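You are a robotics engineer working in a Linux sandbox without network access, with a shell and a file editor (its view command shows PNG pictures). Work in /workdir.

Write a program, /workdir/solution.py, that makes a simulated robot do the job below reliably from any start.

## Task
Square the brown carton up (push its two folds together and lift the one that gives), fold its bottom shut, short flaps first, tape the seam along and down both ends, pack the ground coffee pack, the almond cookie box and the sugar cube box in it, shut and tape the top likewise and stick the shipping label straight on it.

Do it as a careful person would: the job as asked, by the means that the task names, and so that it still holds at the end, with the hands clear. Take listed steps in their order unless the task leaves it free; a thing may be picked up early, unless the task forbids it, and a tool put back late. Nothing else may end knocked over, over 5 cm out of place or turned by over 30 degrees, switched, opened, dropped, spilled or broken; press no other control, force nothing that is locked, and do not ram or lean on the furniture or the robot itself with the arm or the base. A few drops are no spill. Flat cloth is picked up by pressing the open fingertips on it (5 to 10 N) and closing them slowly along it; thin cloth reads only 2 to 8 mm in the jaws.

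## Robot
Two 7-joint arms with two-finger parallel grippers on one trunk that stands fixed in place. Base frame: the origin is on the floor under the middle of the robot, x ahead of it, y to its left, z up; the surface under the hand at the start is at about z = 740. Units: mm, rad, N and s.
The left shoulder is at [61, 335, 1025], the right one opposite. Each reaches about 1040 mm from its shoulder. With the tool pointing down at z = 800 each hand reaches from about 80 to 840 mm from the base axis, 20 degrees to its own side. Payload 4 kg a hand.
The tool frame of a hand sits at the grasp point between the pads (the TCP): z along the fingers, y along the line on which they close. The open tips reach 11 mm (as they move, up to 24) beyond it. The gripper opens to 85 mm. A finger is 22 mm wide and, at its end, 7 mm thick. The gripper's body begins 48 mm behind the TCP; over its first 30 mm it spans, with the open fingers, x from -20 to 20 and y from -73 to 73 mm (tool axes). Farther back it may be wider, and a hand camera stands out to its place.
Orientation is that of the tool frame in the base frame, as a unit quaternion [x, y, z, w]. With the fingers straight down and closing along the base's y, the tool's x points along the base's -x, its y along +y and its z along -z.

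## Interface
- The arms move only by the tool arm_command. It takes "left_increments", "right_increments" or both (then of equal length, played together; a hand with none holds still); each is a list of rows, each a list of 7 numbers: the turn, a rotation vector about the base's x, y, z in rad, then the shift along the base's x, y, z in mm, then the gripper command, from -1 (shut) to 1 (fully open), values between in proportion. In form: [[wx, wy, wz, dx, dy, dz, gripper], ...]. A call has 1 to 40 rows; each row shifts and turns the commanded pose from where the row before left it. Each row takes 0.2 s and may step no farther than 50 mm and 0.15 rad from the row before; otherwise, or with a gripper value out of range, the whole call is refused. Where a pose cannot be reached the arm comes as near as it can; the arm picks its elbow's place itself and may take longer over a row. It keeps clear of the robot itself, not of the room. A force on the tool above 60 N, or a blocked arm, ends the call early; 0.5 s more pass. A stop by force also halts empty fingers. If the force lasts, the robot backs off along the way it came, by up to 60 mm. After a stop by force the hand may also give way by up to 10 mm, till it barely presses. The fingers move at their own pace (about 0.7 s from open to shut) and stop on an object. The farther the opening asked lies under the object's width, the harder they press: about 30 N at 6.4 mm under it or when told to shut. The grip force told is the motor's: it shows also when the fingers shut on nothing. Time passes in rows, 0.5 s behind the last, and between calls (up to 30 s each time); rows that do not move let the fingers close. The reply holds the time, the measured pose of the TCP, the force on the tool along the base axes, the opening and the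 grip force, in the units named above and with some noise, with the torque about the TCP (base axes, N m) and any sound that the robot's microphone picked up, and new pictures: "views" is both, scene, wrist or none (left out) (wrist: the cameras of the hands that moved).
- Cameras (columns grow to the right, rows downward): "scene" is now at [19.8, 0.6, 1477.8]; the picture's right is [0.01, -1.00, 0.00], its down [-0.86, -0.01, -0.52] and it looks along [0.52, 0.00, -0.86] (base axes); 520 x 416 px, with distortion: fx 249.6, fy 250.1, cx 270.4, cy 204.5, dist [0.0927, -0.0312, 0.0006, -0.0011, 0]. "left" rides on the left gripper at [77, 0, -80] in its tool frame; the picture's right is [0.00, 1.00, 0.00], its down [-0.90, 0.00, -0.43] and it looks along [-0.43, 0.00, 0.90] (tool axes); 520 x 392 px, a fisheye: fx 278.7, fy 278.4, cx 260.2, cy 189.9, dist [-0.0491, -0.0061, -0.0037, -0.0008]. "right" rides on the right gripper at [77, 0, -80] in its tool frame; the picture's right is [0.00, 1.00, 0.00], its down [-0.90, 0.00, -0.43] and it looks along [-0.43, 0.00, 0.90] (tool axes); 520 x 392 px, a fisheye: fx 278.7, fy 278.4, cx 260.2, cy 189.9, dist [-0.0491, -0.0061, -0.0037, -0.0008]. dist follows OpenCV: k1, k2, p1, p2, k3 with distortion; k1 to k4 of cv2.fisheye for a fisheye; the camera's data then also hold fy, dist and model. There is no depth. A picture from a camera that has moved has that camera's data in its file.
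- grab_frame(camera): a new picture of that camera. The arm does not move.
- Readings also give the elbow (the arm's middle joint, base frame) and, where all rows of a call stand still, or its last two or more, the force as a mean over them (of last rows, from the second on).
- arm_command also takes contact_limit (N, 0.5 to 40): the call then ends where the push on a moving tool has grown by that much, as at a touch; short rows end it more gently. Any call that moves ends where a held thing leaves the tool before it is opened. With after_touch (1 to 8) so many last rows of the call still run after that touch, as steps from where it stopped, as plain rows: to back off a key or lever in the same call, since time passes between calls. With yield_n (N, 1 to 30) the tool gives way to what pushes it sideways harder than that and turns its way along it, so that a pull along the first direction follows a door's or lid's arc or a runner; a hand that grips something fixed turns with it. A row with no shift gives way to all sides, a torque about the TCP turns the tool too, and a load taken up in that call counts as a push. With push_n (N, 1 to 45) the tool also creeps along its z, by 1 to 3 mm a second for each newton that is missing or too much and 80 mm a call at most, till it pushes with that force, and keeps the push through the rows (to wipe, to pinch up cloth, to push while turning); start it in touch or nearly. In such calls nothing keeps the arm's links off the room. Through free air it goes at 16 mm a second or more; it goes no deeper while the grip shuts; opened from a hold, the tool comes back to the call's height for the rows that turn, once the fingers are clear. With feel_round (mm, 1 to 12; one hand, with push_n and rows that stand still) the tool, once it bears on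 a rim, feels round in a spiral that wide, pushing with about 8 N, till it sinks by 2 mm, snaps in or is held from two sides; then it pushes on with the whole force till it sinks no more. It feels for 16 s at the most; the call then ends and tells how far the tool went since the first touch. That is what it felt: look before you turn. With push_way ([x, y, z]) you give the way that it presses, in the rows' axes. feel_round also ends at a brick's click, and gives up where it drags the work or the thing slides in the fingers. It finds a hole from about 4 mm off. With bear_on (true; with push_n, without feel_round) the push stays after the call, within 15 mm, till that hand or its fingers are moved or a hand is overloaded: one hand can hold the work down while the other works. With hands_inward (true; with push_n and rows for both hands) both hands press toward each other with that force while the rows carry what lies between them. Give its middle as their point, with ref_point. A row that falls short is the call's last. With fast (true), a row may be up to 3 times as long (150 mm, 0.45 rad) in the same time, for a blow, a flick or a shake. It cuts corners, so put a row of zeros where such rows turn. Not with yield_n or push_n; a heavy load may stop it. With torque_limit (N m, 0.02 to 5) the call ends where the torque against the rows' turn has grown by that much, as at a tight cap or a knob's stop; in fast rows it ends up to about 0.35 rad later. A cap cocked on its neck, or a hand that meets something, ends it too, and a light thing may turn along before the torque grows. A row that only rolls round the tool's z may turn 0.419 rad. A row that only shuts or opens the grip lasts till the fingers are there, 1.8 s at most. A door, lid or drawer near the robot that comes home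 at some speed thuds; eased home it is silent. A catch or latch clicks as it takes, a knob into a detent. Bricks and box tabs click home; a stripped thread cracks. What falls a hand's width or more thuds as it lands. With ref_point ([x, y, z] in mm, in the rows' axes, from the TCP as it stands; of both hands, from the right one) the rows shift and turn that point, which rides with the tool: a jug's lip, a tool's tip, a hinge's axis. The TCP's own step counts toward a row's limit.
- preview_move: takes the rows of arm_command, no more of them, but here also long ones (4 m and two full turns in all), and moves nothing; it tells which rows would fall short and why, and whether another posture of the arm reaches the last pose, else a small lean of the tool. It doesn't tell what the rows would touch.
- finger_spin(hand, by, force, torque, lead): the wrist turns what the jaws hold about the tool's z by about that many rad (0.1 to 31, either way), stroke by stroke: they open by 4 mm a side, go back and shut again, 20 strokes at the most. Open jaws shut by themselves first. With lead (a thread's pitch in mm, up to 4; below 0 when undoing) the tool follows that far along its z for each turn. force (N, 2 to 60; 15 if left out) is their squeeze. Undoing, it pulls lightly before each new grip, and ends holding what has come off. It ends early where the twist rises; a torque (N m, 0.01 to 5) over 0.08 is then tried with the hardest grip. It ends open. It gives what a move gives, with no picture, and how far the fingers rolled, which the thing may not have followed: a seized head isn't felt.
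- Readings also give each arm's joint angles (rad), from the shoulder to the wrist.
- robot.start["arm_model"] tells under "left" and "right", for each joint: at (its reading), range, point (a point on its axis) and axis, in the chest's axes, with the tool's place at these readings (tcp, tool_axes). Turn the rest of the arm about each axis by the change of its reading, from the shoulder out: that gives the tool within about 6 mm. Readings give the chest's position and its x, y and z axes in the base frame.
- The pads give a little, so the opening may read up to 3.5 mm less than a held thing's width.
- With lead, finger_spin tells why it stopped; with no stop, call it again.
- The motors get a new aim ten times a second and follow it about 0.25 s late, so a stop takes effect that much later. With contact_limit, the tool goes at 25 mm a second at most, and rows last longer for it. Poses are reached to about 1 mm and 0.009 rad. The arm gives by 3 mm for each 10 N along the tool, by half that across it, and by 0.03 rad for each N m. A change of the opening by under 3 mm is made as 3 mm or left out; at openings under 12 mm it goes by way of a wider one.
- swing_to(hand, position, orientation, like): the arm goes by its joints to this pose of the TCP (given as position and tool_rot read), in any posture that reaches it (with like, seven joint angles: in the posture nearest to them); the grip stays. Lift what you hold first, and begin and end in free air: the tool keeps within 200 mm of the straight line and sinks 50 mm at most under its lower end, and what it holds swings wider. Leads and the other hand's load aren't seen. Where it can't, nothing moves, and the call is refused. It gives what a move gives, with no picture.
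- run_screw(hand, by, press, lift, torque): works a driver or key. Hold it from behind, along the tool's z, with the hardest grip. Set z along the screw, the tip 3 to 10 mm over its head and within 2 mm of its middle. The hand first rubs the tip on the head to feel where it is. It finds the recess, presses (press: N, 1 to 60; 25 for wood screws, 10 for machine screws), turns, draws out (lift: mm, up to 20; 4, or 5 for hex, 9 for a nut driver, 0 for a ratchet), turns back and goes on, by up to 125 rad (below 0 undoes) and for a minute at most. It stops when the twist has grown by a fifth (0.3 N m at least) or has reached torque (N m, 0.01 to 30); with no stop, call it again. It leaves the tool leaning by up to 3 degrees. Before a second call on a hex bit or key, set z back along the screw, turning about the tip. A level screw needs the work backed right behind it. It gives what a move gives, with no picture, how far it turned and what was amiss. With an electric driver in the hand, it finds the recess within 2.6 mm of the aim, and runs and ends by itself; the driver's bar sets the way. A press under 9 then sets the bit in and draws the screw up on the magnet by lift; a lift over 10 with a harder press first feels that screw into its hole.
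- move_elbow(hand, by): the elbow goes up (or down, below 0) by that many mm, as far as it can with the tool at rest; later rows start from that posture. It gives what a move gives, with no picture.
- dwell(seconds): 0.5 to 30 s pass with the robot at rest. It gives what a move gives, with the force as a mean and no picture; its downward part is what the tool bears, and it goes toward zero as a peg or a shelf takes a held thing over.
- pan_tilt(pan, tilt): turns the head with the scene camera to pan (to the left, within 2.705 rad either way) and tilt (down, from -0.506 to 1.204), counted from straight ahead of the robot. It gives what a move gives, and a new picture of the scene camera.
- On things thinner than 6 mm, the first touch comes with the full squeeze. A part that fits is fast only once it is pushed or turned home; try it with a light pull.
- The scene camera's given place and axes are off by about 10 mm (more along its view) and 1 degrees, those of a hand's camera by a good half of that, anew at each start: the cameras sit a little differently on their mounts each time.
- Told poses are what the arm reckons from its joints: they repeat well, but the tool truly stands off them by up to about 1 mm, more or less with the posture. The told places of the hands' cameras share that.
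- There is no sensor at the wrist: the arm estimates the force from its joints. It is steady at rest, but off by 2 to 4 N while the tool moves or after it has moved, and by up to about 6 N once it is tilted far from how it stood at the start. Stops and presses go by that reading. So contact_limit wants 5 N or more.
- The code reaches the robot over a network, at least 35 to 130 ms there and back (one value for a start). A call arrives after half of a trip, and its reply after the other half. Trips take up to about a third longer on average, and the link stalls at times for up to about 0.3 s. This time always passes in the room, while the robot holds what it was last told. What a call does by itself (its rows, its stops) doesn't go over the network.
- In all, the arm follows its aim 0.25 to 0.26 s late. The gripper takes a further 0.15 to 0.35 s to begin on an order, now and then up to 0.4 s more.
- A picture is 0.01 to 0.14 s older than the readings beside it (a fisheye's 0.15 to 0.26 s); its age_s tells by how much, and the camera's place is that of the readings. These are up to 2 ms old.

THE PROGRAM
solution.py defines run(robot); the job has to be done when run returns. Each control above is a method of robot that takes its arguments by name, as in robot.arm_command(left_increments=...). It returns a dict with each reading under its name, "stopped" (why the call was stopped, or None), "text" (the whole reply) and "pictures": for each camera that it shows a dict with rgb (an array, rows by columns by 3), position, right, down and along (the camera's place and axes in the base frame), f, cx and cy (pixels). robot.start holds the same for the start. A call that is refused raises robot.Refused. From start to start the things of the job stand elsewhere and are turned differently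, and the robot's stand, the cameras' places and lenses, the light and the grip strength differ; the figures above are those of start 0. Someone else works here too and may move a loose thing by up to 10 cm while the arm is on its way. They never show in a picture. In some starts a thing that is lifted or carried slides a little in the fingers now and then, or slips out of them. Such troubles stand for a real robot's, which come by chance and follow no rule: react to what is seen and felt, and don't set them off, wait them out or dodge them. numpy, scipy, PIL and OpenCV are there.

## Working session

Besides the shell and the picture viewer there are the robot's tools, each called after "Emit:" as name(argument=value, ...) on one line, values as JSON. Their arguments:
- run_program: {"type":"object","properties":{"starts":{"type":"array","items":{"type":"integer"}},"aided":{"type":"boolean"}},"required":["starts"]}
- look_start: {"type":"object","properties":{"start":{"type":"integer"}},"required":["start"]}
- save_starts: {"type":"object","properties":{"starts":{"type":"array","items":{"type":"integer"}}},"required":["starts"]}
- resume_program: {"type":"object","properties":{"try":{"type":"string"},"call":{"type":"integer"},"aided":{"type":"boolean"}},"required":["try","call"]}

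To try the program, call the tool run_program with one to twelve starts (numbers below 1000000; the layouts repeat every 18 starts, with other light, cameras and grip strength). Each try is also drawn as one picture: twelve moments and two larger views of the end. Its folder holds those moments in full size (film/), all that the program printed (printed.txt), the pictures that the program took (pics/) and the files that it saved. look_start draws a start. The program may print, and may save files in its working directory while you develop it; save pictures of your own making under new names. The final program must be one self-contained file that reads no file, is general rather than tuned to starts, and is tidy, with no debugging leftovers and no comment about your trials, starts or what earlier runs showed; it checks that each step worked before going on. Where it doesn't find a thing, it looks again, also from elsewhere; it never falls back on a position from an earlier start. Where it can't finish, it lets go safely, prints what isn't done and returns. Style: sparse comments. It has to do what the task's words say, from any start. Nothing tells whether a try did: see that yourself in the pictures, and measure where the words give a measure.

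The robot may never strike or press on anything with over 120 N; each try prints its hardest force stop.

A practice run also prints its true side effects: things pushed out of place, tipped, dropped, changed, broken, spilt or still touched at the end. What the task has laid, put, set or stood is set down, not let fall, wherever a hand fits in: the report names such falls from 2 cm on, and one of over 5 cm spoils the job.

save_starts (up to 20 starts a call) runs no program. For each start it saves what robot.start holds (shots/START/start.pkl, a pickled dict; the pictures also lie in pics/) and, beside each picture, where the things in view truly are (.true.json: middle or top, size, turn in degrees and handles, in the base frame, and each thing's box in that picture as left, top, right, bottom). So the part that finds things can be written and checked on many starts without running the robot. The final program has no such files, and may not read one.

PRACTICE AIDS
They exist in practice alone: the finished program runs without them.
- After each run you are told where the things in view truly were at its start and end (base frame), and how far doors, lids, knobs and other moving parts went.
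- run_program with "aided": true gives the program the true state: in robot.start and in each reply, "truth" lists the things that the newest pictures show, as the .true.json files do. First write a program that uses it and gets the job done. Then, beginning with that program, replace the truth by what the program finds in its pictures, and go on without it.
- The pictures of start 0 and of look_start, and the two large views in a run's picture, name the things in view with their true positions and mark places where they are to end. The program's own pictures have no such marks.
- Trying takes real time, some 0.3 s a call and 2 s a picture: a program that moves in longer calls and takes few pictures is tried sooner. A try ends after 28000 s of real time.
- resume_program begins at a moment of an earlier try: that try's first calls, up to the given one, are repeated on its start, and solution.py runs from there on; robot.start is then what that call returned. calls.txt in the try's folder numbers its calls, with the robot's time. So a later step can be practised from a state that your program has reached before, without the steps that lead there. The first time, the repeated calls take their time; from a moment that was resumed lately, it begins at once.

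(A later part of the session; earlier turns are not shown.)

```bash
cd /workdir; cat src/00_base.py src/05_dbg.py src/10_arm.py src/20_bot.py
```

```text
"""Sets up a flat carton, tapes its bottom, packs three goods, tapes its top and labels it. Units: mm, degrees, N."""
import contextlib
import copy
import itertools
import math
import re

import cv2
import numpy as np
from scipy.optimize import least_squares, minimize
from scipy.spatial import ConvexHull
from scipy.spatial.transform import Rotation as Rot

X, Y, Z = np.eye(3)
HANDS = ("left", "right")
SIDE, OTHER = {"left": 1, "right": -1}, {"left": "right", "right": "left"}
SHOULDER = {h: np.array([61.0, 335 * s, 1025]) for h, s in SIDE.items()}
TABLE = 740.0
SAFE = 1030.0


class Trouble(Exception):
    """A step didn't work."""


class Slipped(Trouble):
    """The held thing left the hand."""


class Short(Trouble):
    """The arm fell short of a pose."""


def vec(*a):
    return np.array(a, float)


def norm(v):
    return float(np.linalg.norm(v))


def unit(v):
    return np.asarray(v, float) / norm(v)


def cosd(a):
    return math.cos(math.radians(a))


def sind(a):
    return math.sin(math.radians(a))


def wrap(a, period=360):
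    return (a + period / 2) % period - period / 2


def rot(axis, deg):
    return Rot.from_rotvec(unit(axis) * math.radians(deg)).as_matrix()


def turn_between(a, b):
    return Rot.from_matrix(b @ a.T).as_rotvec()


class Place:
    """A pose on the table."""

    def __init__(self, x, y, yaw):
        c, s = cosd(yaw), sind(yaw)
        self.yaw, self.c, self.R = wrap(yaw), vec(x, y, TABLE), np.array([[c, -s, 0], [s, c, 0], [0, 0, 1]])
        self.e1, self.e2 = self.R[:, 0], self.R[:, 1]

    def at(self, a, b, z=0):
        return self.c + self.R @ (a, b, z)

    def put(self, points):
        return self.c + np.asarray(points, float) @ self.R.T

    def local(self, points):
        return (np.asarray(points, float) - self.c) @ self.R

    def moved(self, a, b, turn=0):
        return Place(*self.at(a, b)[:2], self.yaw + turn)

    def toward(self, other, k):
        return Place(*(self.c + (other.c - self.c) * k)[:2], self.yaw + wrap(other.yaw - self.yaw) * k)


def tool(z, x):
    """Tool axes with the fingers along z and the camera's side towards x."""
    z = unit(z)
    x = unit(np.asarray(x, float) - z * np.dot(x, z))
    return np.column_stack([x, np.cross(z, x), z])


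def tip(opening):
    """How far the fingertips reach beyond the TCP."""
    return math.sqrt(57.5**2 - (opening / 2 - 5.5)**2) - 33


def tips_at(R, point, opening, edge=0):
    """The pose (place, axes, opening) that has the fingertips' middle, or their edge along the tool's x, at point."""
    return np.asarray(point, float) - R @ (edge, 0, tip(opening)), R, opening


def touching(R, point, n, opening):
    """The pose in which the fingertips, pushing along n, just touch the plane through point."""
    return tips_at(R, point - n * (11 * abs(R[:, 0] @ n) + (opening / 2 + 7) * abs(R[:, 1] @ n)), opening)


def within_reach(h, point, R):
    """The axes R of a hand that points down, leaned towards its shoulder as far as it must to reach point."""
    way = (point - SHOULDER[h]) * (1, 1, 0)
    most = math.sqrt(680**2 - (point[2] - 755)**2)
    return rot(np.cross(way, Z), np.clip((norm(way) - most) / 4.5, 0, 40)) @ R


def reaching(h, pose):
    return pose[0], within_reach(h, pose[0], pose[1]), pose[2]


def shifted(pose, d):
    return (pose[0] + d, *pose[1:])


def wrist(h, pose):
    """The wrist's place, seen from the shoulder."""
    return pose[0] - pose[1][:, 2] * 310 - SHOULDER[h]


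def raised(h, pose, z):
    """The pose lifted to that height, and drawn towards the shoulder if the arm is too short for it."""
    if pose[0][2] >= z:
        return pose
    pose = shifted(pose, Z * (z - pose[0][2]))
    way, up = wrist(h, pose) * (1, 1, 0), wrist(h, pose)[2]
    return shifted(pose, -unit(way) * max(0, norm(way) - math.sqrt(720**2 - up**2)))


FORWARD = tool(-Z, X)

import json, pickle, base64, sys, os, time, traceback
LOG, SEEN = open("log.txt", "w"), open("seen.jsonl", "w")
MOCK = [float(os.environ["MOCK_DROOP"])] if "MOCK_DROOP" in os.environ else None
RESUME, UNTIL, PEEK = None, 99, True
INSPECT = False
KNOWN, START = None, [-1]
np.set_printoptions(precision=2, suppress=True)


def dbg(*a):
    print(*a, file=LOG, flush=True)


class Counter:
    def __init__(self, robot):
        self.robot, self.start, self.Refused, self.calls = robot, robot.start, robot.Refused, 0

    def __getattr__(self, name):
        def call(**k):
            self.calls += 1
            COUNT[0] = self.calls
            return getattr(self.robot, name)(**k)
        return call


COUNT, JOB = [0], [None]


def dbg_robot(robot):
    pic = robot.start["pictures"]["scene"]
    START[0] = KNOWN["F"].get("%.2f%.2f" % (pic["cx"], pic["f"]), -1)
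    return Counter(robot)


def dbg_where():
    f = sys._getframe()
    while f and not (isinstance(f.f_locals.get("self"), Job) and f.f_code.co_name not in ("<lambda>", "park", "overlook", "roll", "lay")):
        f = f.f_back
    return "%s:%d" % (f.f_code.co_name, f.f_lineno) if f else ""


def dbg_call(b):
    r = b.last
    s = "#%d %s t=%.0f" % (COUNT[0], dbg_where(), r["t"])
    for h in HANDS:
        s += " |%s %s F%s w%.0f" % (h[0], ",".join("%.0f" % x for x in b.p[h]), ",".join("%.0f" % x for x in b.force[h]), b.width[h])
    if r.get("heard"):
        s += " heard=%s" % r["heard"]
    if r.get("stopped"):
        s += " STOP " + r["stopped"][11:].replace("the force on the tool changed by as much as was asked; the commanded pose now lies on the row's line, as far along as the tool got", "touch")
    dbg(s)
    dbg("        q", " | ".join(",".join("%.2f" % x for x in b.q[h]) + " e" + ",".join("%.0f" % x for x in r[h + "_elbow"]) + " g%.0f" % r[h + "_grip_force"] for h in HANDS))
    for line in r["text"].split("\n"):
        if "out of reach" in line:
            dbg("   SHORT", line.replace("out of reach, approached as far as the arm can", "")[:200])


TRUTH = {}


def dbg_tag():
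    f, names = sys._getframe(1), []
    while f:
        if isinstance(f.f_locals.get("self"), (Job, Eyes)) and f.f_code.co_name not in ("grab", "view", "see", "<lambda>", "<listcomp>", "<genexpr>"):
            names.append(f.f_code.co_name + (" " + f.f_locals["name"] if not names and isinstance(f.f_locals.get("name"), str) else ""))
        f = f.f_back
    return "<".join(names[:3])


def dbg_truth(r, tag, cam, bot=None):
    T = {t["name"].replace("brown carton ", ""): t for t in r.get("truth", [])}
    TRUTH.update({n: (COUNT[0], t) for n, t in T.items()})
    if not MOCK:
        job = JOB[0]
        extra = {"opening": bot.width.get(cam), "box": job and job.box and [*job.box.c[:2], job.box.yaw]} if bot else {}
        print(json.dumps({"call": COUNT[0], "tag": tag, "cam": cam, "truth": T, **extra}), file=SEEN, flush=True)
    return T


def dbg_recent(bot, name):
    def recent():
        return {n: t for n, (c, t) in TRUTH.items() if c >= COUNT[0] - 2}
    if name not in recent() and TRUTH and PEEK:
        dbg_truth(bot.robot.grab_frame(camera="scene"), "peek truth", "scene")
    return recent()


def dbg_found(bot, name, place, q, *more):
    T = true_place(name, {n: t for n, (c, t) in TRUTH.items() if c >= COUNT[0] - 2 or name in ("leaflet", "flat carton")})
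    dbg("   found", name, place and "%.0f %.0f %.1f" % (*place.c[:2], place.yaw), "q %.2f" % q, *("%.1f" % m for m in more),
        T and place and "ERR %.1f %.1f %.1f" % (*T.local(place.c)[:2], wrap(place.yaw - T.yaw, 180)) or "")


def dbg_carton(bot, guess, x, q):
    T = dbg_recent(bot, "brown carton")
    box, p = true_box(T, len(x) == 4 and T.get("brown carton", {}).get("tilt", 0) > 45 and T["brown carton"]["tilt"] < 135), Place(*x[:3])
    dbg("   carton q %.2f moved %.1f %.1f %.1f" % (q, *guess.local(p.c)[:2], p.yaw - guess.yaw), np.round(x[3:]), box and "ERR %.1f %.1f %.1f" % (*box.local(p.c)[:2], wrap(p.yaw - box.yaw, 90)) or "")
    if T:
        dbg_line(T, "seen")


def dbg_held(bot, h, name, x, q):
    t = dbg_recent(bot, name).get(name)
    p, R, _ = grasp_pose(Place(0, 0, 0), GOODS[name])
    dbg("   held", name, "q %.2f" % q, np.round(x, 1), "TRUE %s tilt %s" % (np.round(R @ (bot.R[h].T @ (vec(*t["centre"]) - bot.p[h])) + p - Z * (TABLE + GOODS[name][2] / 2), 1), t["tilt"]) if t else "")


def dbg_gun(bot, gun, q):
    t, s = dbg_recent(bot, "red tape gun").get("red tape gun"), ""
    if t:
        R, p = bot.R["right"], bot.p["right"]
        c, h = R.T @ (vec(*t["centre"]) - p), R.T @ (vec(*t["handles"][0]) - p)
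        droop = math.degrees(math.atan2((c - h)[2], (c - h)[0]))
        s = "TRUE %.1f %s" % (droop, np.round(-Gun(droop=droop).R @ c, 1))
    dbg("   gun droop %.1f q %.2f" % (gun.droop, q), np.round(gun.p, 1), s)


def dbg_line(T, tag):
    c = T.get("brown carton")
    s = "   T %s " % tag + ("c=%s yaw=%s tilt=%s " % (",".join("%.0f" % x for x in c["centre"]), c["yaw"], c["tilt"]) if c else "")
    s += " ".join("%s=%.0f" % ("".join(w[0] for w in n.split()[:2]), t["now"]) for n, t in sorted(T.items()) if "now" in t)
    if c and tag.startswith(("stow", "open", "label", "shut")):
        box = true_box(T)
        for n, t in T.items():
            if (n in GOODS or n == "shipping label") and norm(box.local(t["centre"])[:2]) < 130:
                s += " %s@%s,%d,%d" % (n.split()[1], ",".join("%.0f" % x for x in box.local(t["centre"])), wrap(t["yaw"] - box.yaw - 90, 180), t["tilt"])
    dbg(s)


def dbg_peek(b, tag, cam="scene"):
    if PEEK and not MOCK and (TRUTH or tag == "failed"):
        T = dbg_truth(b.robot.grab_frame(camera=cam), "peek " + tag, cam)
        if T:
            dbg_line(T, tag)


def dbg_roller(b, gun, box, mark):
    A = b.R["right"] @ gun.R.T
    p = box.local(b.p["right"] + A @ (ROLLER - gun.p))
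    dbg("   roller %.1f %.1f %.1f lean %.1f  aim %.1f %.1f  F %s" % (*p, math.degrees(math.atan2(-A[:, 0] @ box.e1, -A[2, 0])), mark[0], mark[1], np.round(b.force["right"] @ box.R, 1)))


def dbg_inspect(job, rim):
    if MOCK or not INSPECT:
        return
    b, box = job.bot, job.box
    job.park("right")
    for R, eye in ((tool(-Z + box.e1 * 1.0, box.e1), box.at(-220, 0, rim + 200)), (tool(-Z - box.e1 * 0.1, box.e1), box.at(250, 0, rim + 130))):
        p = eye - R @ (77, 0, -80)
        try:
            b.travel({"right": [(p, R, 85)]}, settle=1)
        except Trouble:
            pass
        dbg_peek(b, "inspect", "right")


def dbg_route(b, routes, paths):
    pass


def dbg_stage(job, k, name):
    JOB[0] = job
    if RESUME:
        state = pickle.loads(base64.b64decode(RESUME))
        if k < state["k"]:
            return True
        if k == state["k"]:
            job.bot.robot.calls = COUNT[0] = state["calls"]
            job.places = {n: Place(*v) for n, v in state["places"].items()}
            job.box, job.droops = state["box"] and Place(*state["box"]), state["droops"]
            job.depth = ground({n: Place(*v) for n, v in state["first"].items()})
            job.first = state["first"]
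            job.bot.aim, job.bot.grip = state["aim"], state["grip"]
            job.eyes.__dict__.update(state["eyes"])
            job.eyes.samples = {h: [0] * 9 for h in HANDS}
    flat = {n: (*p.c[:2], p.yaw) for n, p in job.places.items()}
    if k == 1:
        job.first = flat
    state = dict(k=k, calls=COUNT[0], places=flat, box=job.box and (*job.box.c[:2], job.box.yaw), droops=job.droops, first=getattr(job, "first", None),
                 aim=job.bot.aim, grip=job.bot.grip, eyes={a: v for a, v in job.eyes.__dict__.items() if a in ("error", "cast")})
    with open("stage%d.txt" % k, "w") as f:
        f.write(base64.b64encode(pickle.dumps(state)).decode())
    dbg("== %d %s  call %d t=%.0f" % (k, name, COUNT[0], job.bot.last["t"]), job.box and "box %.0f %.0f %.1f" % (*job.box.c[:2], job.box.yaw) or "")
    return k >= UNTIL


def dbg_end(job):
    if not MOCK:
        dbg_peek(job.bot, "end")
        job.bot.robot.pan_tilt(pan=2.5, tilt=-0.5)


def dbg_fail(job, trouble):
    dbg("FAILED", trouble, "|", " ".join("%s:%d" % (f.name, f.lineno) for f in traceback.extract_tb(trouble.__traceback__)))
    dbg_peek(job.bot, "failed")
    for h in HANDS:
        dbg_peek(job.bot, "failed", h)


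class Arm:
    """Kinematics of one arm, in the base frame."""

    def __init__(self, start, hand):
        m = start["arm_model"][hand]
        axes, chest = np.array(start["chest axes"], float).T, vec(*start["chest position"])
        self.side = SIDE[hand]
        self.at, self.range = vec(*m["at"]), np.array(m["range"])
        self.point = np.array(m["point"]) @ axes.T + chest
        self.axis = np.array([unit(axes @ a) for a in m["axis"]])
        self.tcp = axes @ m["tcp"] + chest
        self.R = Rot.from_matrix(axes @ np.array(m["tool_axes"]).T).as_matrix()
        self.K = np.array([np.cross(np.eye(3), a) for a in self.axis])
        self.KK = self.K @ self.K

    def forward(self, q):
        d = (q - self.at)[:, None, None]
        turns = np.eye(3) + np.sin(d) * self.K + (1 - np.cos(d)) * self.KK
        R, t, points, axes = np.eye(3), np.zeros(3), np.zeros((7, 3)), np.zeros((7, 3))
        for i in range(7):
            points[i], axes[i] = R @ self.point[i] + t, R @ self.axis[i]
            R = R @ turns[i]
            t = points[i] - R @ self.point[i]
        return R @ self.tcp + t, R @ self.R, points, axes

    def inverse(self, p, R, q, rounds=40, fixed=None):
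        q = np.array(q, float)
        for _ in range(rounds):
            tcp, Rq, points, axes = self.forward(q)
            e = np.concatenate([(p - tcp) / 300, cv2.Rodrigues(R @ Rq.T)[0][:, 0]])
            if e @ e < 2e-5:
                return q, True
            arm = (tcp - points) / 300
            J = np.hstack([axes[:, [1, 2, 0]] * arm[:, [2, 0, 1]] - axes[:, [2, 0, 1]] * arm[:, [1, 2, 0]], axes]).T
            if fixed is not None:
                J[:, fixed] = 0
            dq = J.T @ np.linalg.solve(J @ J.T + 1e-3 * np.eye(6), e)
            q = np.clip(q + dq * min(1, 0.4 / max(np.abs(dq).max(), 1e-9)), self.range[:, 0], self.range[:, 1])
        return q, False

    def ease(self, q):
        """How far a posture is from the joints' ends, a straight wrist or shoulder, the table and the other arm."""
        tcp, _, (*_, elbow, _, _, _), _ = self.forward(q)
        room = np.minimum(q - self.range[:, 0], self.range[:, 1] - q) * [1, 1, 1, 3, 1, 2, 1]
        return min(room.min(), 0.25 + 0.6 * abs(q[5]), 0.04 + 0.55 * max(q[1], 0), (elbow[2] - 900) / 250,
                   (self.side * elbow[1] - min(110, self.side * tcp[1] + 140)) / 200)

    def follow(self, q, poses, floor=-1.0):
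        """The least ease along a path that starts in posture q."""
        p, R = self.forward(q)[:2]
        worst = 9.0
        for p1, R1, *_ in poses:
            a = turn_between(R, R1)
            n = int(max(norm(p1 - p) / 90, norm(a) / 0.3)) + 1
            for k in range(1, n + 1):
                q, ok = self.inverse(p + (p1 - p) * k / n, cv2.Rodrigues(a * k / n)[0] @ R, q, 8)
                worst = min(worst, self.ease(q)) if ok else -1.0
                if worst <= floor:
                    return worst
            p, R = p1, R1
        return worst

    def postures(self, p, R):
        """Postures that reach a pose, for several places of the elbow and both ways of the wrist."""
        for q3 in (-0.6, -0.3, -0.9, 0.0, -1.2, 0.3, -1.5):
            for q5, q7 in ((0, 0), (0, 2), (0, -2), (-1.8, 0), (1.8, 0), (-1.8, 2), (-1.8, -2)):
                q, ok = self.inverse(p, R, [-0.1, 0.7, q3, 1.7, q5, 1.1, q7], 25, fixed=2)
                if ok:
                    other = q * [1, 1, 1, 1, 1, -1, 1]
                    other[[4, 6]] -= math.pi * np.sign(q[[4, 6]])
                    yield from (q, other)
                    break

    def best(self, poses, near=None):
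        """The ease and the first posture of the easiest way along a path, with a usual wrist and a posture like near preferred."""
        top, choice = -1.0, None
        for q in self.postures(*poses[0][:2]):
            share = (0.3 if q[5] < 0 else 1) * (1 if near is None else 1 - 0.06 * np.abs(q - near).max())
            ease = min(self.follow(q, poses, top / share if top > 0 else top), 0.5)
            score = ease * share if ease > 0 else ease
            if score > top:
                top, choice = score, q
        return top, choice


def roll_of(h, R):
    """How a hand is rolled: 0 with its camera ahead, 90 with it outward, -180 with it towards the robot."""
    axis = np.cross(R[:, 2], -Z)
    x = R[:, 0] if norm(axis) < 1e-6 else rot(axis, math.degrees(math.atan2(norm(axis), -R[2, 2]))) @ R[:, 0]
    return wrap(SIDE[h] * math.degrees(math.atan2(x[1], x[0])) + 40) - 40


def rolled(h, roll):
    return rot(Z, SIDE[h] * roll) @ FORWARD


class Bot:
    """Moves the hands along paths of poses (place, axes, opening) and keeps the last readings."""

    def __init__(self, robot):
        self.robot = robot
        self.arm = {h: Arm(robot.start, h) for h in HANDS}
        self.p, self.R, self.q, self.force, self.width, self.aim = {}, {}, {}, {}, {}, {}
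        self.heard = ""
        self.read(robot.start)
        self.grip = dict(self.width)

    def read(self, reply, loaded=()):
        """The hands in loaded keep their commanded pose, which a load may bend them away from."""
        self.last = reply
        self.heard += str(reply.get("heard", ""))
        for h in HANDS:
            self.p[h], self.R[h] = vec(*reply[h + "_position"]), Rot.from_quat(reply[h + "_tool_rot"]).as_matrix()
            self.q[h], self.width[h] = vec(*reply[h + "_joint angles"]), reply[h + "_grip_width"]
            self.force[h] = vec(*reply.get(h + "_mean force", reply[h + "_wrist_force"]))
            if h not in loaded:
                self.aim[h] = (self.p[h], self.R[h])

    def pose(self, h):
        return (*self.aim[h], self.grip[h])

    def give(self):
        """How far the thing between the hands holds them apart, beyond what was commanded."""
        return norm(self.p["left"] - self.p["right"]) - norm(self.aim["left"][0] - self.aim["right"][0])

    def rows(self, paths, step, turn):
        """The pose of each row, the hands passing their paths' poses at the same time."""
        out = {h: [self.pose(h)] for h in paths}
        for k in range(max(map(len, paths.values()))):
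            legs = {}
            for h, path in paths.items():
                (p, R, _), (p1, R1, opening) = out[h][-1], path[min(k, len(path) - 1)]
                legs[h] = (p, R, p1 - p, turn_between(R, R1), opening)
            n = math.ceil(max(max(norm(d) / step, norm(a) / turn, 0.5) for _, _, d, a, _ in legs.values()))
            for h, (p, R, d, a, opening) in legs.items():
                out[h] += [(p + d * i / n, cv2.Rodrigues(a * i / n)[0] @ R, opening) for i in range(1, n + 1)]
        return {h: v[1:] for h, v in out.items()}

    def play(self, paths, step=49.0, turn=0.149, settle=0, touch=None, carrying=False, strict=True):
        """Plays the paths together. With touch (N), tells whether they ended early on a touch."""
        todo = {h: v + v[-1:] * settle for h, v in self.rows(paths, step, turn).items()}
        while any(todo.values()):
            args = {"contact_limit": touch} if touch else {}
            for h, v in todo.items():
                args[h + "_increments"] = [[*map(float, turn_between(a[1], b[1])), *map(float, b[0] - a[0]), float(np.clip(b[2] / 42.5 - 1, -1, 1))]
                                           for a, b in zip([self.aim[h]] + v, v[:40])]
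            reply = self.robot.arm_command(**args)
            stop, short = reply["stopped"] or "", "out of reach" in reply["text"]
            row = re.search(r"row (\d+)", stop)
            n = min(int(row[1]) if row else 40, len(v))
            for h, v in todo.items():
                self.aim[h], self.grip[h] = v[n - 1][:2], v[n - 1][2]
            self.read(reply, () if stop else [h for h in HANDS if not (short and h in todo)])
            dbg_call(self)
            if "left the tool" in stop:
                if carrying is True or carrying and carrying + " hand" in stop:
                    raise Slipped("the held thing slipped out")
            elif "changed by" in stop:
                return True
            elif stop:
                raise Trouble("a hand ran into something")
            elif short and strict and any(norm(self.p[h] - v[n - 1][0]) > 12 or norm(turn_between(self.R[h], v[n - 1][1])) > 0.12 for h, v in todo.items()):
                raise Short("a pose is out of reach")
            todo = self.rows({h: v[n - 1:] for h, v in todo.items()}, 49.9, 0.1499) if stop or short and n < len(v) else {h: v[n:] for h, v in todo.items()}
        return False

    def go(self, h, *poses, **how):
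        return self.play({h: poses}, **how)

    def both(self, path, **how):
        return self.play({h: path(h) for h in HANDS}, **how)

    def shift(self, h, d, **how):
        return self.go(h, shifted(self.pose(h), d), **how)

    def jaws(self, h, opening, settle=4):
        self.go(h, (*self.aim[h], opening), settle=settle)
        return self.width[h]

    def route(self, h, path, height, wide):
        """A way through the free air to a path, nearer to the shoulder or farther from it if need be, and the ease of both."""
        up, over = raised(h, self.pose(h), height), raised(h, path[0], height)
        a, b = roll_of(h, up[1]), roll_of(h, over[1])
        half = cv2.Rodrigues(turn_between(up[1], over[1]) / 2)[0] @ up[1] if abs(a - b) < 100 else rolled(h, (a + b) / 2)
        mid = (up[0] + over[0]) / 2 + Y * SIDE[h] * wide * (abs(a - b) > 60)
        ways = []
        for pull in (0, 80, -80, 160, -160):
            way = [up, (mid + unit((SHOULDER[h] - mid) * (1, 1, 0)) * pull, half, over[2]), over]
            ways.append((self.arm[h].follow(self.q[h], way + list(path)), way))
            if ways[-1][0] >= 0.15:
                break
        return max(ways, key=lambda w: w[0])

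    def swing(self, h, pose, q):
        """Goes to a pose by the joints, by way of a place near the shoulder if the straight way is refused; tells whether it got there."""
        def to(p, R, like):
            try:
                self.read(self.robot.swing_to(hand=h, position=p.tolist(), orientation=Rot.from_matrix(R).as_quat().tolist(), like=like.tolist()), [OTHER[h]])
                dbg_call(self)
                return True
            except self.robot.Refused as why:
                dbg("   REFUSED", str(why)[:200])
                return False
        there = self.arm[h].inverse(*pose[:2], q, 80)[0]
        if to(*pose[:2], there):
            return True
        near = vec(430, SIDE[h] * max(330, SIDE[h] * self.p[OTHER[h]][1] + 280), SAFE + 70)
        ways = [(np.abs(way - there).max(), R, way) for R in (FORWARD, rolled(h, -60)) for way in self.arm[h].postures(near, R)]
        return to(near, *min(ways, key=lambda w: w[0])[1:]) and to(*pose[:2], there)

    def travel(self, paths, height=SAFE, again=False, **how):
        """Brings each hand through the free air to the first pose of its path, in a posture that suits the whole path."""
        routes, swings, high = {}, {}, max(SAFE, height) + 60
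        for h, path in paths.items():
            now, routes[h] = self.route(h, path, height, 60 * (len(paths) > 1))
            now *= 0.3 if self.q[h][5] < 0 < now and not how.get("carrying") else 1
            if now < (0.06 if how.get("carrying") else 0.15) or again:
                up, _, over = routes[h]
                ease, q = self.arm[h].best([over, *path], self.q[h])
                dbg("   posture", h, "%.2f -> %.2f" % (now, ease), q)
                if ease > (-1 if again else now + 0.03):
                    if again or self.arm[h].follow(self.q[h], routes[h]) < 0.05 or q[5] * self.q[h][5] < 0:
                        routes[h], over = [raised(h, up, high)], raised(h, over, high)
                    swings[h] = (over, q)
        try:
            if swings:
                self.play({h: routes[h][:1] for h in paths}, **{**how, "strict": False})
                for h in sorted(paths, key=lambda h: -norm(paths[h][0][0] - self.p[OTHER[h]])):
                    if routes[h][1:]:
                        self.go(h, *routes[h][1:], **how)
                    if h in swings and not self.swing(h, *swings[h]):
                        self.go(h, *self.route(h, paths[h], height, 0)[1], **how)
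            self.play({h: ([] if swings else routes[h]) + [paths[h][0]] for h in paths}, **how)
        except Short:
            dbg("   SHORT in travel")
            if again:
                raise
            self.travel(paths, height, True, **how)
        self.aim.update({h: (self.p[h], self.R[h]) for h in paths})

    def wait(self, seconds):
        self.read(self.robot.dwell(seconds=seconds), HANDS)
```

```bash
cd /workdir; cat src/30_shapes.py src/50_paths.py src/60_plan.py
```

```text
def block(a0, a1, b0, b1, z0, z1):
    return vec(*itertools.product((a0, a1), (b0, b1), (z0, z1)))


def drum(a, b, r, z0, z1, n=16):
    return vec(*[(a + r * cosd(t), b + r * sind(t), z) for t in np.arange(n) * 360 / n for z in (z0, z1)])


GOODS = {"ground coffee pack": (115, 58, 40), "almond cookie box": (110, 52, 38), "sugar cube box": (85, 55, 30)}
BULK = {
    "flat carton": [block(-100, 241, -121, 121, 0, 10)],
    "tape gun": [drum(33, 10, 56, 0, 58, 8), block(60, 154, -63, -15, 0, 58), block(-153, -20, -29, -5, 0, 50)],
    "label": [block(-25, 86, -60, 60, 0, 77), block(-51, 0, -30, 30, 70, 77)],
    "leaflet": [np.vstack([block(0, 193, -210, 210, 0, 25), block(180, 193, -210, 210, 0, 265)])],
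    "open carton": [np.vstack([block(-104, 104, -74, 74, 0, 178), block(-104, 104, -128, 128, 150, 165)])],
    **{name: [block(-a / 2, a / 2, -b / 2, b / 2, 0, c)] for name, (a, b, c) in GOODS.items()},
}


def middle(name, place):
    return place.at(70 * (name == "flat carton"), 0)


def outline(a0, a1, b0, b1, z, spacing=25):
    a, b = (np.linspace(lo, hi, int((hi - lo) / spacing) + 2) for lo, hi in ((a0, a1), (b0, b1)))
    return vec(*[(i, j, z) for i in a for j in (b0, b1)], *[(i, j, z) for j in b[1:-1] for i in (a0, a1)])


def filled(a0, a1, b0, b1, z, spacing=25):
    a, b = (np.linspace(lo, hi, int((hi - lo) / spacing) + 2) for lo, hi in ((a0, a1), (b0, b1)))
    return vec(*itertools.product(a, b, [z]))


def footprint(size, z=12):
    return filled(-size[0] / 2, size[0] / 2, -size[1] / 2, size[1] / 2, z)


def hand_points(pose):
    """Points on the hand's hull: fingers, knuckles, camera and wrist."""
    p, R, opening = pose
    w = opening / 2
    cuts = ((0, -11, 11, w + 7), (30, -11, 11, w + 12), (35, -20, 20, w + 17), (60, -20, 20, min(73, w + 40)), (95, -20, 20, min(73, w + 61)),
            (105, -58, 97, 22), (145, -58, 97, 22), (145, -45, 45, 45), (215, -45, 45, 45), (285, -45, 45, 45))
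    points = np.vstack([outline(x0, x1, -y, y, tip(opening) - back, 45) for back, x0, x1, y in cuts])
    return p + points @ R.T


class Room:
    """The things on the table, as obstacles."""

    def __init__(self, places):
        self.planes = [ConvexHull(place.put(part)).equations for name, place in places.items() for part in BULK[name]]

    def gap(self, points):
        """The least distance of each set of points (the last but one axis) from the things."""
        return np.min([(points @ e[:, :3].T + e[:, 3]).max(-1).min(-1) for e in self.planes], 0)


def ground(places):
    """A function for how deep points lie within the part of the table that the things show to be there."""
    feet = [place.put(block(-60, 200, -50, 50, 0, 0) if name == "flat carton" else np.vstack(BULK[name])) for name, place in places.items()]
    e = ConvexHull(np.vstack(feet)[:, :2]).equations
    return lambda points: -(points[..., :2] @ e[:, :2].T + e[:, 2]).max(-1)


STAND_HOLD, FLIP_HOLD = ((52, 0), 35, 1), ((0, 18), 45, 2)
RIM_UP, RIM_DOWN, FLOOR, SHOVE, SPLAY = 106, 172, 8, 165, 60


def press_pose(h, flat, turn, z):
    """Shut fingertips over the flat carton, the two hands side by side on a line turned against its length."""
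    line = flat.moved(70, 0, turn)
    point = line.at(-90 * SIDE[h], 0, z)
    return touching(within_reach(h, point * (1, 1, 0) + Z * 860, tool(-Z, line.e2)), point, -Z, 0)


def lifter_axes(flat, angle):
    return rot(flat.e2, -np.interp(angle, (40, 85), (0, 20))) @ tool(-Z, flat.e1)


def lifter_pose(flat, angle, reach=193, back=0):
    """The left fingertips at the rim of the front wall, which stands at that angle on its hinge."""
    return tips_at(lifter_axes(flat, angle), flat.at(100 - back - reach * cosd(angle), 0, 3.2 + reach * sind(angle)), 50, 11)


def blocker_pose(flat, lean, gap, back=0):
    """The right fingertips behind the right fold; at the least lean their edge is level with its crease."""
    R = tool(-Z * cosd(lean) - flat.e1 * sind(lean), -flat.e1)
    return tips_at(R, flat.at(240 - back + gap, 0, 2.3 + 22 * sind(lean)), 50, 11)


def opening_paths(flat):
    """Both hands from the folds to where the front wall stands upright; the carton slides to the left meanwhile."""
    left, right = [], []
    for a in (0, 3, 6, 10, *range(15, 90, 5), 89):
        k = np.clip((a - 25) / 55, 0, 1)
        left.append(lifter_pose(flat, a, 193, SHOVE * k))
        right.append(blocker_pose(flat, 17 + 29 * k, -5 + 7 * k, SHOVE * k))
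    for a, gap in ((94, 6), (99, 14), (103, 26), (105, 45)):
        left.append(lifter_pose(flat, a, 193 + (a - 89) * 0.3, SHOVE))
        right.append(blocker_pose(flat, 46, gap, SHOVE))
    right += [shifted(right[-1], flat.e1 * a + Z * z) for a, z in ((35, 30), (75, 130), (85, 225))]
    return {"left": left + left[-1:] * 3, "right": right}


def bending_pose(flat, angle, lift=0):
    """The right fingertips on the top wall of the tube, close to its left fold."""
    along = np.interp(angle, (105, 114, 122, 129), (121, 128, 128, 120)) - SHOVE - 200 * cosd(angle)
    return tips_at(tool(-Z - flat.e1 * 1.6, -flat.e1), flat.at(along, 0, 6.5 + lift + 200 * sind(angle)), 50, -11)


def clamp_pose(h, box, z, roll, gap, hold, most, firm):
    """A hand flat on a long wall. The carton's middle is z over the table; roll is 0 upright, 90 lying, 180 bottom up.
    hold is the hands' place across the carton and towards its top, most how steeply they come down on it when it stands."""
    inward, up, slope = -SIDE[h] * box.e2, Z * cosd(roll) + box.e1 * sind(roll), most * cosd(roll)
    grip = box.at(0, 0, z) + np.cross(up, box.e2) * hold[0] + up * hold[1]
    edge = math.copysign(11, slope)
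    gap *= max(firm, 1 + 3 * sind(slope)**2) if gap < 0 else 1
    return tips_at(tool(inward * cosd(slope) - up * sind(slope), up), grip + up * edge - inward * (74 + gap), 60, edge)


def standing_path(h, tube, spot, gap):
    path = [clamp_pose(h, tube, z, 90, gap, *STAND_HOLD) for z in (104, 210)]
    return path + [clamp_pose(h, tube.toward(spot, k * k), 210, 90 + 90 * k, gap, *STAND_HOLD) for k in np.linspace(0, 1, 13)[1:]]


def flipping_path(h, box, spot, gap):
    """The carton is turned over in the air before the robot, where both wrists have room."""
    air = Place(450, -130, 3)
    path = [clamp_pose(h, box, z, 180, gap, *FLIP_HOLD) for z in (121, 215)]
    for k in np.linspace(0, 1, 25)[1:]:
        there = min(1, 3.5 * k, 3.5 * (1 - k))
        path.append(clamp_pose(h, (box if k < 0.5 else spot).toward(air, there), 215 + 30 * there, 180 - 180 * k, gap, *FLIP_HOLD))
    return path


class Flap:
    """A hand's poses on a flap that it bends by some angle from upright, away from out. The hand leans to its own side."""

    def __init__(self, h, box, hinge, out, opening, reach, leans):
        self.side, self.across, self.hinge, self.out, self.opening, self.reach, self.leans = SIDE[h], box.e2, hinge, out, opening, reach, leans

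    def pose(self, angle, lift=0):
        R = tool(-Z - self.across * self.side * np.interp(angle, (-45, 15), self.leans), -self.across)
        n, along = -Z * sind(angle) - self.out * cosd(angle), Z * cosd(angle) - self.out * sind(angle)
        return touching(R, self.hinge + along * self.reach - n * (4 + lift), n, self.opening)

    def approach(self, splay):
        """The way to the outer face of a flap that stands out by up to splay."""
        pose = self.pose(-splay, 18 - splay / 6)
        return [shifted(pose, self.out * splay * 0.45 + Z * 70), shifted(pose, self.out * splay * 0.45), pose]


def short_flaps(box, rim):
    return {h: Flap(h, box, box.at(-100 * s, -8 * s, rim - 4), -box.e1 * s, 0, 46, (0.38, 0.38)) for h, s in SIDE.items()}


def long_flaps(box, rim):
    return {h: Flap(h, box, box.at(0, 70 * s, rim), box.e2 * s, 60, 50, (0.75, 1.2)) for h, s in SIDE.items()}


def spread_flaps(box, rim):
    return {h: Flap(h, box, box.at(0, 74 * s, rim), -box.e2 * s, 30, 48, (0.4, 0.4)) for h, s in SIDE.items()}


def holding_pose(box, rim, lift):
    """The open right hand along the carton, one finger on each short flap."""
    return tips_at(tool(-Z, -box.e2), box.at(0, -38, rim - 24 + lift), 85)


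def span_pose(box, rim):
    """The open left hand across the seam, one finger on each long flap."""
    return tips_at(tool(-Z, -box.e1), box.at(-50, 0, rim + 4), 85)


def span_approach(box, rim):
    span = span_pose(box, rim)
    return [reaching("left", (span[0] + Z * 85 + box.e2 * 40, tool(-Z, -box.e1 - box.e2), 85)), reaching("left", shifted(span, Z * 55))]


def side_pose(box, rim):
    """The left hand on the left rim of the shut carton, clear of the seam."""
    return tips_at(tool(-Z - box.e2 * 0.9, -box.e2), box.at(0, 60, rim + 11), 85)


ROLLER, ROLLER_END, TAIL = vec(141, -50, 0), 113.5, 46
GUN_GRIP, FAR_LEAN, NEAR_LEAN = vec(-43, -17, 1), -12, -62


class Gun:
    """The tape gun as the right hand holds it: the TCP's place and axes in the gun's frame."""

    def __init__(self, p=GUN_GRIP, droop=0):
        self.p, self.droop, self.R = p, droop, rot(Y, -droop) @ FORWARD

    def pose(self, box, a, z, lean, b=0):
        """The hand's pose with the roller at that place of the carton; lean 0 is nose down, below 0 nose ahead."""
        nose, back = -Z * cosd(lean) - box.e1 * sind(lean), box.e1 * cosd(lean) - Z * sind(lean)
        A = np.column_stack([nose, back, np.cross(nose, back)])
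        return box.at(a, b, z) + A @ (self.p - ROLLER), A @ self.R, 0

    def roller(self, p, R):
        return p + R @ self.R.T @ (ROLLER - self.p)

    def course(self, box, top, lean):
        """The outline of the whole run, from beside the far wall to the cut."""
        marks = ((135, top + 70, -25, -100), (140, top + 20, -25), (140, top - TAIL, lean), (112, top - TAIL, lean), (112, top + 8, lean),
                 (0, top + 8, lean), (-110, top + 8, NEAR_LEAN), (-110, top - TAIL, NEAR_LEAN), (-110, top - TAIL, -38), (-135, top - TAIL, -38), (-135, top - 30, -30, -120))
        return [self.pose(box, *m) for m in marks]


def label_poses(label, goal, top):
    """The left hand, its fingers dipping a little, beside the label's free end, on it, and holding it just over the goal."""
    d = rot(Z, -72) @ X
    R, corner = tool(d, np.cross(Z, d)), -39 * X - 12 * d
    on = tips_at(label.R @ R @ rot(X, 8), label.put(corner + Z * 75), 30)
    return shifted(on, label.R @ d * -44), on, tips_at(goal.R @ R @ rot(X, 15), goal.put(corner + Z * (top + 10)), 0)


def dipped(pose, lift, angle):
    """A level hand's pose, lifted and with its fingers turned down."""
    return pose[0] + Z * lift, pose[1] @ rot(X, angle), pose[2]


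def label_path(label, box):
    beside, on, lay = label_poses(label, box.moved(0, 38), RIM_UP + 4)
    return [dipped(beside, 145, 27), dipped(beside, 50, 6), beside, on, dipped(on, 125, 27), dipped(lay, 80, 20), lay, shifted(lay, -box.e1 * 40)]


def overlook_pose(box, top):
    """The right hand with its camera straight over the carton."""
    R = tool(-Z + box.e1 * 0.2, box.e1)
    return box.at(25, 0, top + 235) - R @ LENS, R, 85


def peering_pose(h, point, height):
    """A hand at that height that points at a thing, leaning away from its shoulder as far as it must."""
    way = unit((point - SHOULDER[h]) * (1, 1, 0))
    poses = [(point + (Z - way * slope) * (height - point[2]), tool(way * slope - Z, X), 85) for slope in np.linspace(0, 1.2, 13)]
    return next((pose for pose in poses if norm(wrist(h, pose)) < 690), poses[-1])


def grasp_pose(place, size, lift=0):
    """A hand on one of the goods, leaning so that its camera and its back stand out equally far."""
    R = tool(-Z + place.e1 * 0.17, place.e1)
    return (*tips_at(R, place.at(3, 0, size[2] - 22 + lift), size[1])[:2], size[1] + 18)


def drag_pose(R, place, size, lift):
    return touching(R, place.at(0, 0, size[2] + lift), -Z, 0)


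def stow_pose(box, size, along, level):
    """A hand with one of the goods in the carton, leaning away from the nearer end."""
    place = box.moved(along, 0, -90)
    p, R, opening = grasp_pose(place, size)
    lean, middle = rot(box.e2, -along / 3), place.at(0, 0, size[2] / 2)
    return middle + lean @ (p - middle) + Z * (level + size[1] / 2 * sind(abs(along) / 3)), lean @ R, opening


def first_easy(arms, ranked, paths, enough=0.2, tries=14):
    """The first of the ranked (cost, place) whose paths the arms manage well, else the best of them."""
    top, choice = -9.0, None
    for cost, place in ranked[:tries]:
        ease = 9.0
        for h, path in paths(place):
            ease = min(ease, arms[h].best(path)[0])
            if ease <= top:
                break
        dbg("   try %.0f %.0f %.0f cost %.0f ease %.2f" % (*place.c[:2], place.yaw, cost, ease))
        if ease > top:
            top, choice = ease, place
        if ease > enough:
            break
    if choice is None:
        raise Trouble("there is no room to work in")
    return choice


def spaced(ranked):
    """The ranked places without those that lie close to a better one."""
    out = []
    for cost, place in sorted(ranked, key=lambda r: r[0]):
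        if all(norm(place.c - p.c) + 4 * abs(place.yaw - p.yaw) > 28 for _, p in out):
            out.append((cost, place))
        if len(out) == 60:
            break
    return out


def squaring_place(arms, places):
    """Where the flat carton has to lie so that both hands fit at its folds."""
    flat = places["flat carton"]
    room, depth = Room({k: v for k, v in places.items() if k != "flat carton"}), ground(places)
    zero = Place(0, 0, 0)
    poses = [lifter_pose(zero, 0, 207), blocker_pose(zero, 17, 7), *opening_paths(zero)["right"][6:20:3]]
    hands = zero.local(np.vstack([hand_points(p) for p in poses]))
    hands = hands[hands[:, 2] < 90]
    rim, walls = np.vstack([outline(-100, 241, -121, 121, 5), filled(-60, 200, -80, 80, 5, 45)]), block(-60, 200, -45, 45, 0, 0)
    centre = flat.at(70, 0)
    options = [flat] + [Place(centre[0] + dx, centre[1] + dy, yaw).moved(-70, 0)
                        for dx in range(-240, 181, 20) for dy in range(-90, 91, 10) for yaw in range(-120, -59, 6)]
    ranked = []
    for group in (options[i:i + 200] for i in range(0, len(options), 200)):
        fingers, edges = (room.gap(np.array([o.put(points) for o in group])) for points in (hands, rim))
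        inside = depth(np.array([o.put(walls) for o in group])).min(-1)
        for o, f, e, d in zip(group, fingers, edges, inside):
            x, y, _ = o.at(70, 0)
            cost = 4 * max(0, 14 - f) + 20 * max(0, 4 - f) + 3 * max(0, -d) + 0.05 * abs(wrap(o.yaw + 88))**1.7 + 0.3 * max(0, 380 - x)
            cost += 0.8 * max(0, norm((o.at(140 - SHOVE, 0) - (61, 335, TABLE))) - 700)
            if o is not flat:
                cost += 15 + 5 * max(0, 10 - e) + 0.08 * norm(o.at(70, 0) - centre) + 0.1 * abs(wrap(o.yaw - flat.yaw))
            ranked.append((cost, o))
    least = min(4, room.gap(flat.put(rim))) - 6
    ranked = spaced((cost + 6 * max(0, least - room.gap(np.vstack([slide_place(flat, o, k).put(rim) for k in np.linspace(0, 1, 9)]))), o)
                    for cost, o in sorted(ranked, key=lambda r: r[0])[:250])

    def paths(o):
        tube = o.moved(170 - SHOVE, 0, 90)
        yield "left", opening_paths(o)["left"][::8]
        yield "right", opening_paths(o)["right"][2::8] + [bending_pose(o, 100, 30), bending_pose(o, 129)]
        for h in HANDS:
            yield h, [clamp_pose(h, tube, z, 90, gap, *STAND_HOLD) for z, gap in ((200, 45), (104, 45), (104, -6), (210, -6))]
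    return first_easy(arms, ranked, paths)


def slide_place(flat, goal, k):
    return flat.moved(70, 0).toward(goal.moved(70, 0), k).moved(-70, 0)


def working_place(arms, places, depth, rim, droops):
    """Where the carton has to stand: clear of the things, its seam in the direction that suits the arm with the gun."""
    room, zero = Room(places), Place(0, 0, 0)
    poses = [clamp_pose(h, zero, z, roll, gap, *hold) for h in HANDS for gap in (0, 30)
             for z, roll, hold in ((121, 180, STAND_HOLD), (121, 180, FLIP_HOLD), (55, 0, FLIP_HOLD))]
    hands = zero.local(np.vstack([hand_points(p) for p in poses]))
    hands = hands[hands[:, 2] < 110]
    gun = np.vstack([drum(112, 0, 32, rim - 60, rim - 30, 8), drum(150, 0, 32, rim - 60, rim - 30, 8), drum(200, 0, 30, rim + 20, rim + 90, 8)])
    body = filled(-104, 104, -74, 74, 5)
    ranked = []
    for x, y in itertools.product(range(400, 611, 10), range(-330, -89, 10)):
        yaw = math.degrees(math.atan2(y + 345, x - 60)) - (x - 480) * 0.065 + np.interp(np.mean(droops), (0, 17, 35), (-5, 0, 4))
        o = Place(x, y, yaw)
        near = min(room.gap(o.put(hands)), room.gap(o.put(gun)))
        cost = 2 * max(0, 45 - room.gap(o.put(body))) + 3 * max(0, 15 - near) + 20 * max(0, 3 - min(near, room.gap(o.put(body)) - 8))
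        cost += 0.3 * max(0, 110 - room.gap(o.put(body))) * (rim == RIM_UP)
        cost += 4 * max(0, 85 - depth(o.c)) + 0.15 * math.hypot(x - 470, y + 210) + 0.5 * max(0, math.hypot(x - 61, y - 335) - 715)
        ranked.append((cost, o))

    def paths(o):
        for droop in droops:
            yield "right", Gun(GUN_GRIP - X * droop * 0.4, droop).course(o, rim + 4, FAR_LEAN)
        yield "left", [*long_flaps(o, rim)["left"].approach(SPLAY if rim == RIM_UP else 30), span_pose(o, rim)]
    return first_easy(arms, spaced(ranked), paths, 0.15)


def labelling_place(arms, places, box):
    """Where the carton has to stand so that the left hand can hold the label level over it."""
    room = Room(places)
    ranked = [(0, box)]
    for dx, dy, yaw in itertools.product((0, 25, 50, 75), (0, -25, -50, -75), (5, 15, 25)):
        o = Place(box.c[0] + dx, box.c[1] + dy, yaw)
        hands = np.vstack([hand_points(clamp_pose(h, o, 55, 0, gap, *FLIP_HOLD)) for h in HANDS for gap in (0, 30)])
        if room.gap(hands) > 8 and room.gap(o.put(filled(-104, 104, -74, 74, 5))) > 20:
            ranked.append((math.hypot(o.c[0] - 480, o.c[1] + 210) + abs(yaw - 15), o))
    return first_easy(arms, spaced(ranked), lambda o: [("left", label_path(places["label"], o))], 0.12)


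def grasping(arms, room, place, size, then=()):
    """The hand, and the thing's place turned to suit it, for taking one of the goods and lifting it; None if it lies badly."""
    if room.gap(place.put(np.vstack([footprint(size, z) for z in (72, 110, 150, 175)]))) < 8:
        return None
    options = []
    for h, turned in itertools.product(HANDS, (place, place.moved(0, 0, 180))):
        path = [grasp_pose(turned, size, z) for z in (200, 130, 65, 0)]
        away = [norm(wrist(h, pose)) for pose in (path[0], *then)]
        if away[0] < 728 and room.gap(np.vstack([hand_points(p) for p in path])) > 6:
            options.append((5 * max(max(away), 690) + abs(roll_of(h, path[0][1]) + 50 * SIDE[h]) + 100 * (h == "right"), h, turned, path))
    return next(((h, turned) for _, h, turned, path in sorted(options, key=lambda o: o[0]) if arms[h].best(path)[0] > 0.08), None)


def dragging(arms, room, depth, place, size):
    """The hand, its axes and the shift with which one of the goods can be dragged to where it can be taken, or None."""
    body = footprint(size)
    least = min(8, room.gap(place.put(body)) - 1)
    for length, heading in itertools.product((30, 55, 80, 110, 150), (180, 150, 210, 120, 240, 90, 270, 60, 300, 30, 330, 0)):
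        d = vec(cosd(heading), sind(heading), 0) * length
        goal = Place(*(place.c + d)[:2], place.yaw)
        if depth(goal.c) < min(depth(place.c), 10) or min(room.gap(place.put(body) + d * k) for k in (0.25, 0.5, 0.75, 1)) < least:
            continue
        if not grasping(arms, room, goal, size) or not grasping(arms, room, Place(*(goal.c - unit(d) * 12)[:2], place.yaw), size):
            continue
        options = []
        for h, roll, lean in itertools.product(HANDS, (0, -45, 45, -90, 90), (0 * X, X, -X, Y, -Y)):
            R = within_reach(h, place.at(0, 0, 130), tool(-Z + lean * 0.45, rolled(h, roll)[:, 0]))
            path = [drag_pose(R, p, size, z) for p, z in ((place, 150), (place, 70), (place, 0), (goal, 0), (goal, 70), (goal, 150))]
            gap = min(room.gap(np.vstack([hand_points(p) for p in path])), 20)
            if gap > 5:
                options.append((norm(place.c - SHOULDER[h]) / 10 + 15 * norm(lean) + abs(roll) / 10 - 2 * gap, h, R, path))
        for _, h, R, path in sorted(options, key=lambda o: o[0])[:6]:
            if arms[h].best(path)[0] > 0.08:
                return h, R, d
    return None


def spare_place(arms, h, room, depth, size):
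    """A free place on the table where that hand can set one of the goods down, well away from the carton."""
    ranked = []
    for x, y, yaw in itertools.product(range(340, 661, 20), range(-40, 301, 20), (0, 35 * -SIDE[h], 70 * -SIDE[h])):
        o = Place(x, y, yaw)
        if depth(o.c) > -110 and depth(o.c - Y * 150) > 0:
            ranked.append((3 * max(0, 45 - room.gap(o.put(footprint(size)))) + max(0, -depth(o.c)) + 0.4 * max(0, 100 - y) + 0.1 * abs(x - 480), o))
    for _, o in spaced(ranked):
        path = [grasp_pose(o, size, z) for z in (200, 130, 65, 0)]
        if room.gap(np.vstack([hand_points(p) for p in path])) > 10 and arms[h].best(path)[0] > 0.08 and grasping(arms, room, o, size):
            return o
    raise Trouble("there is no room to set the goods aside")
```

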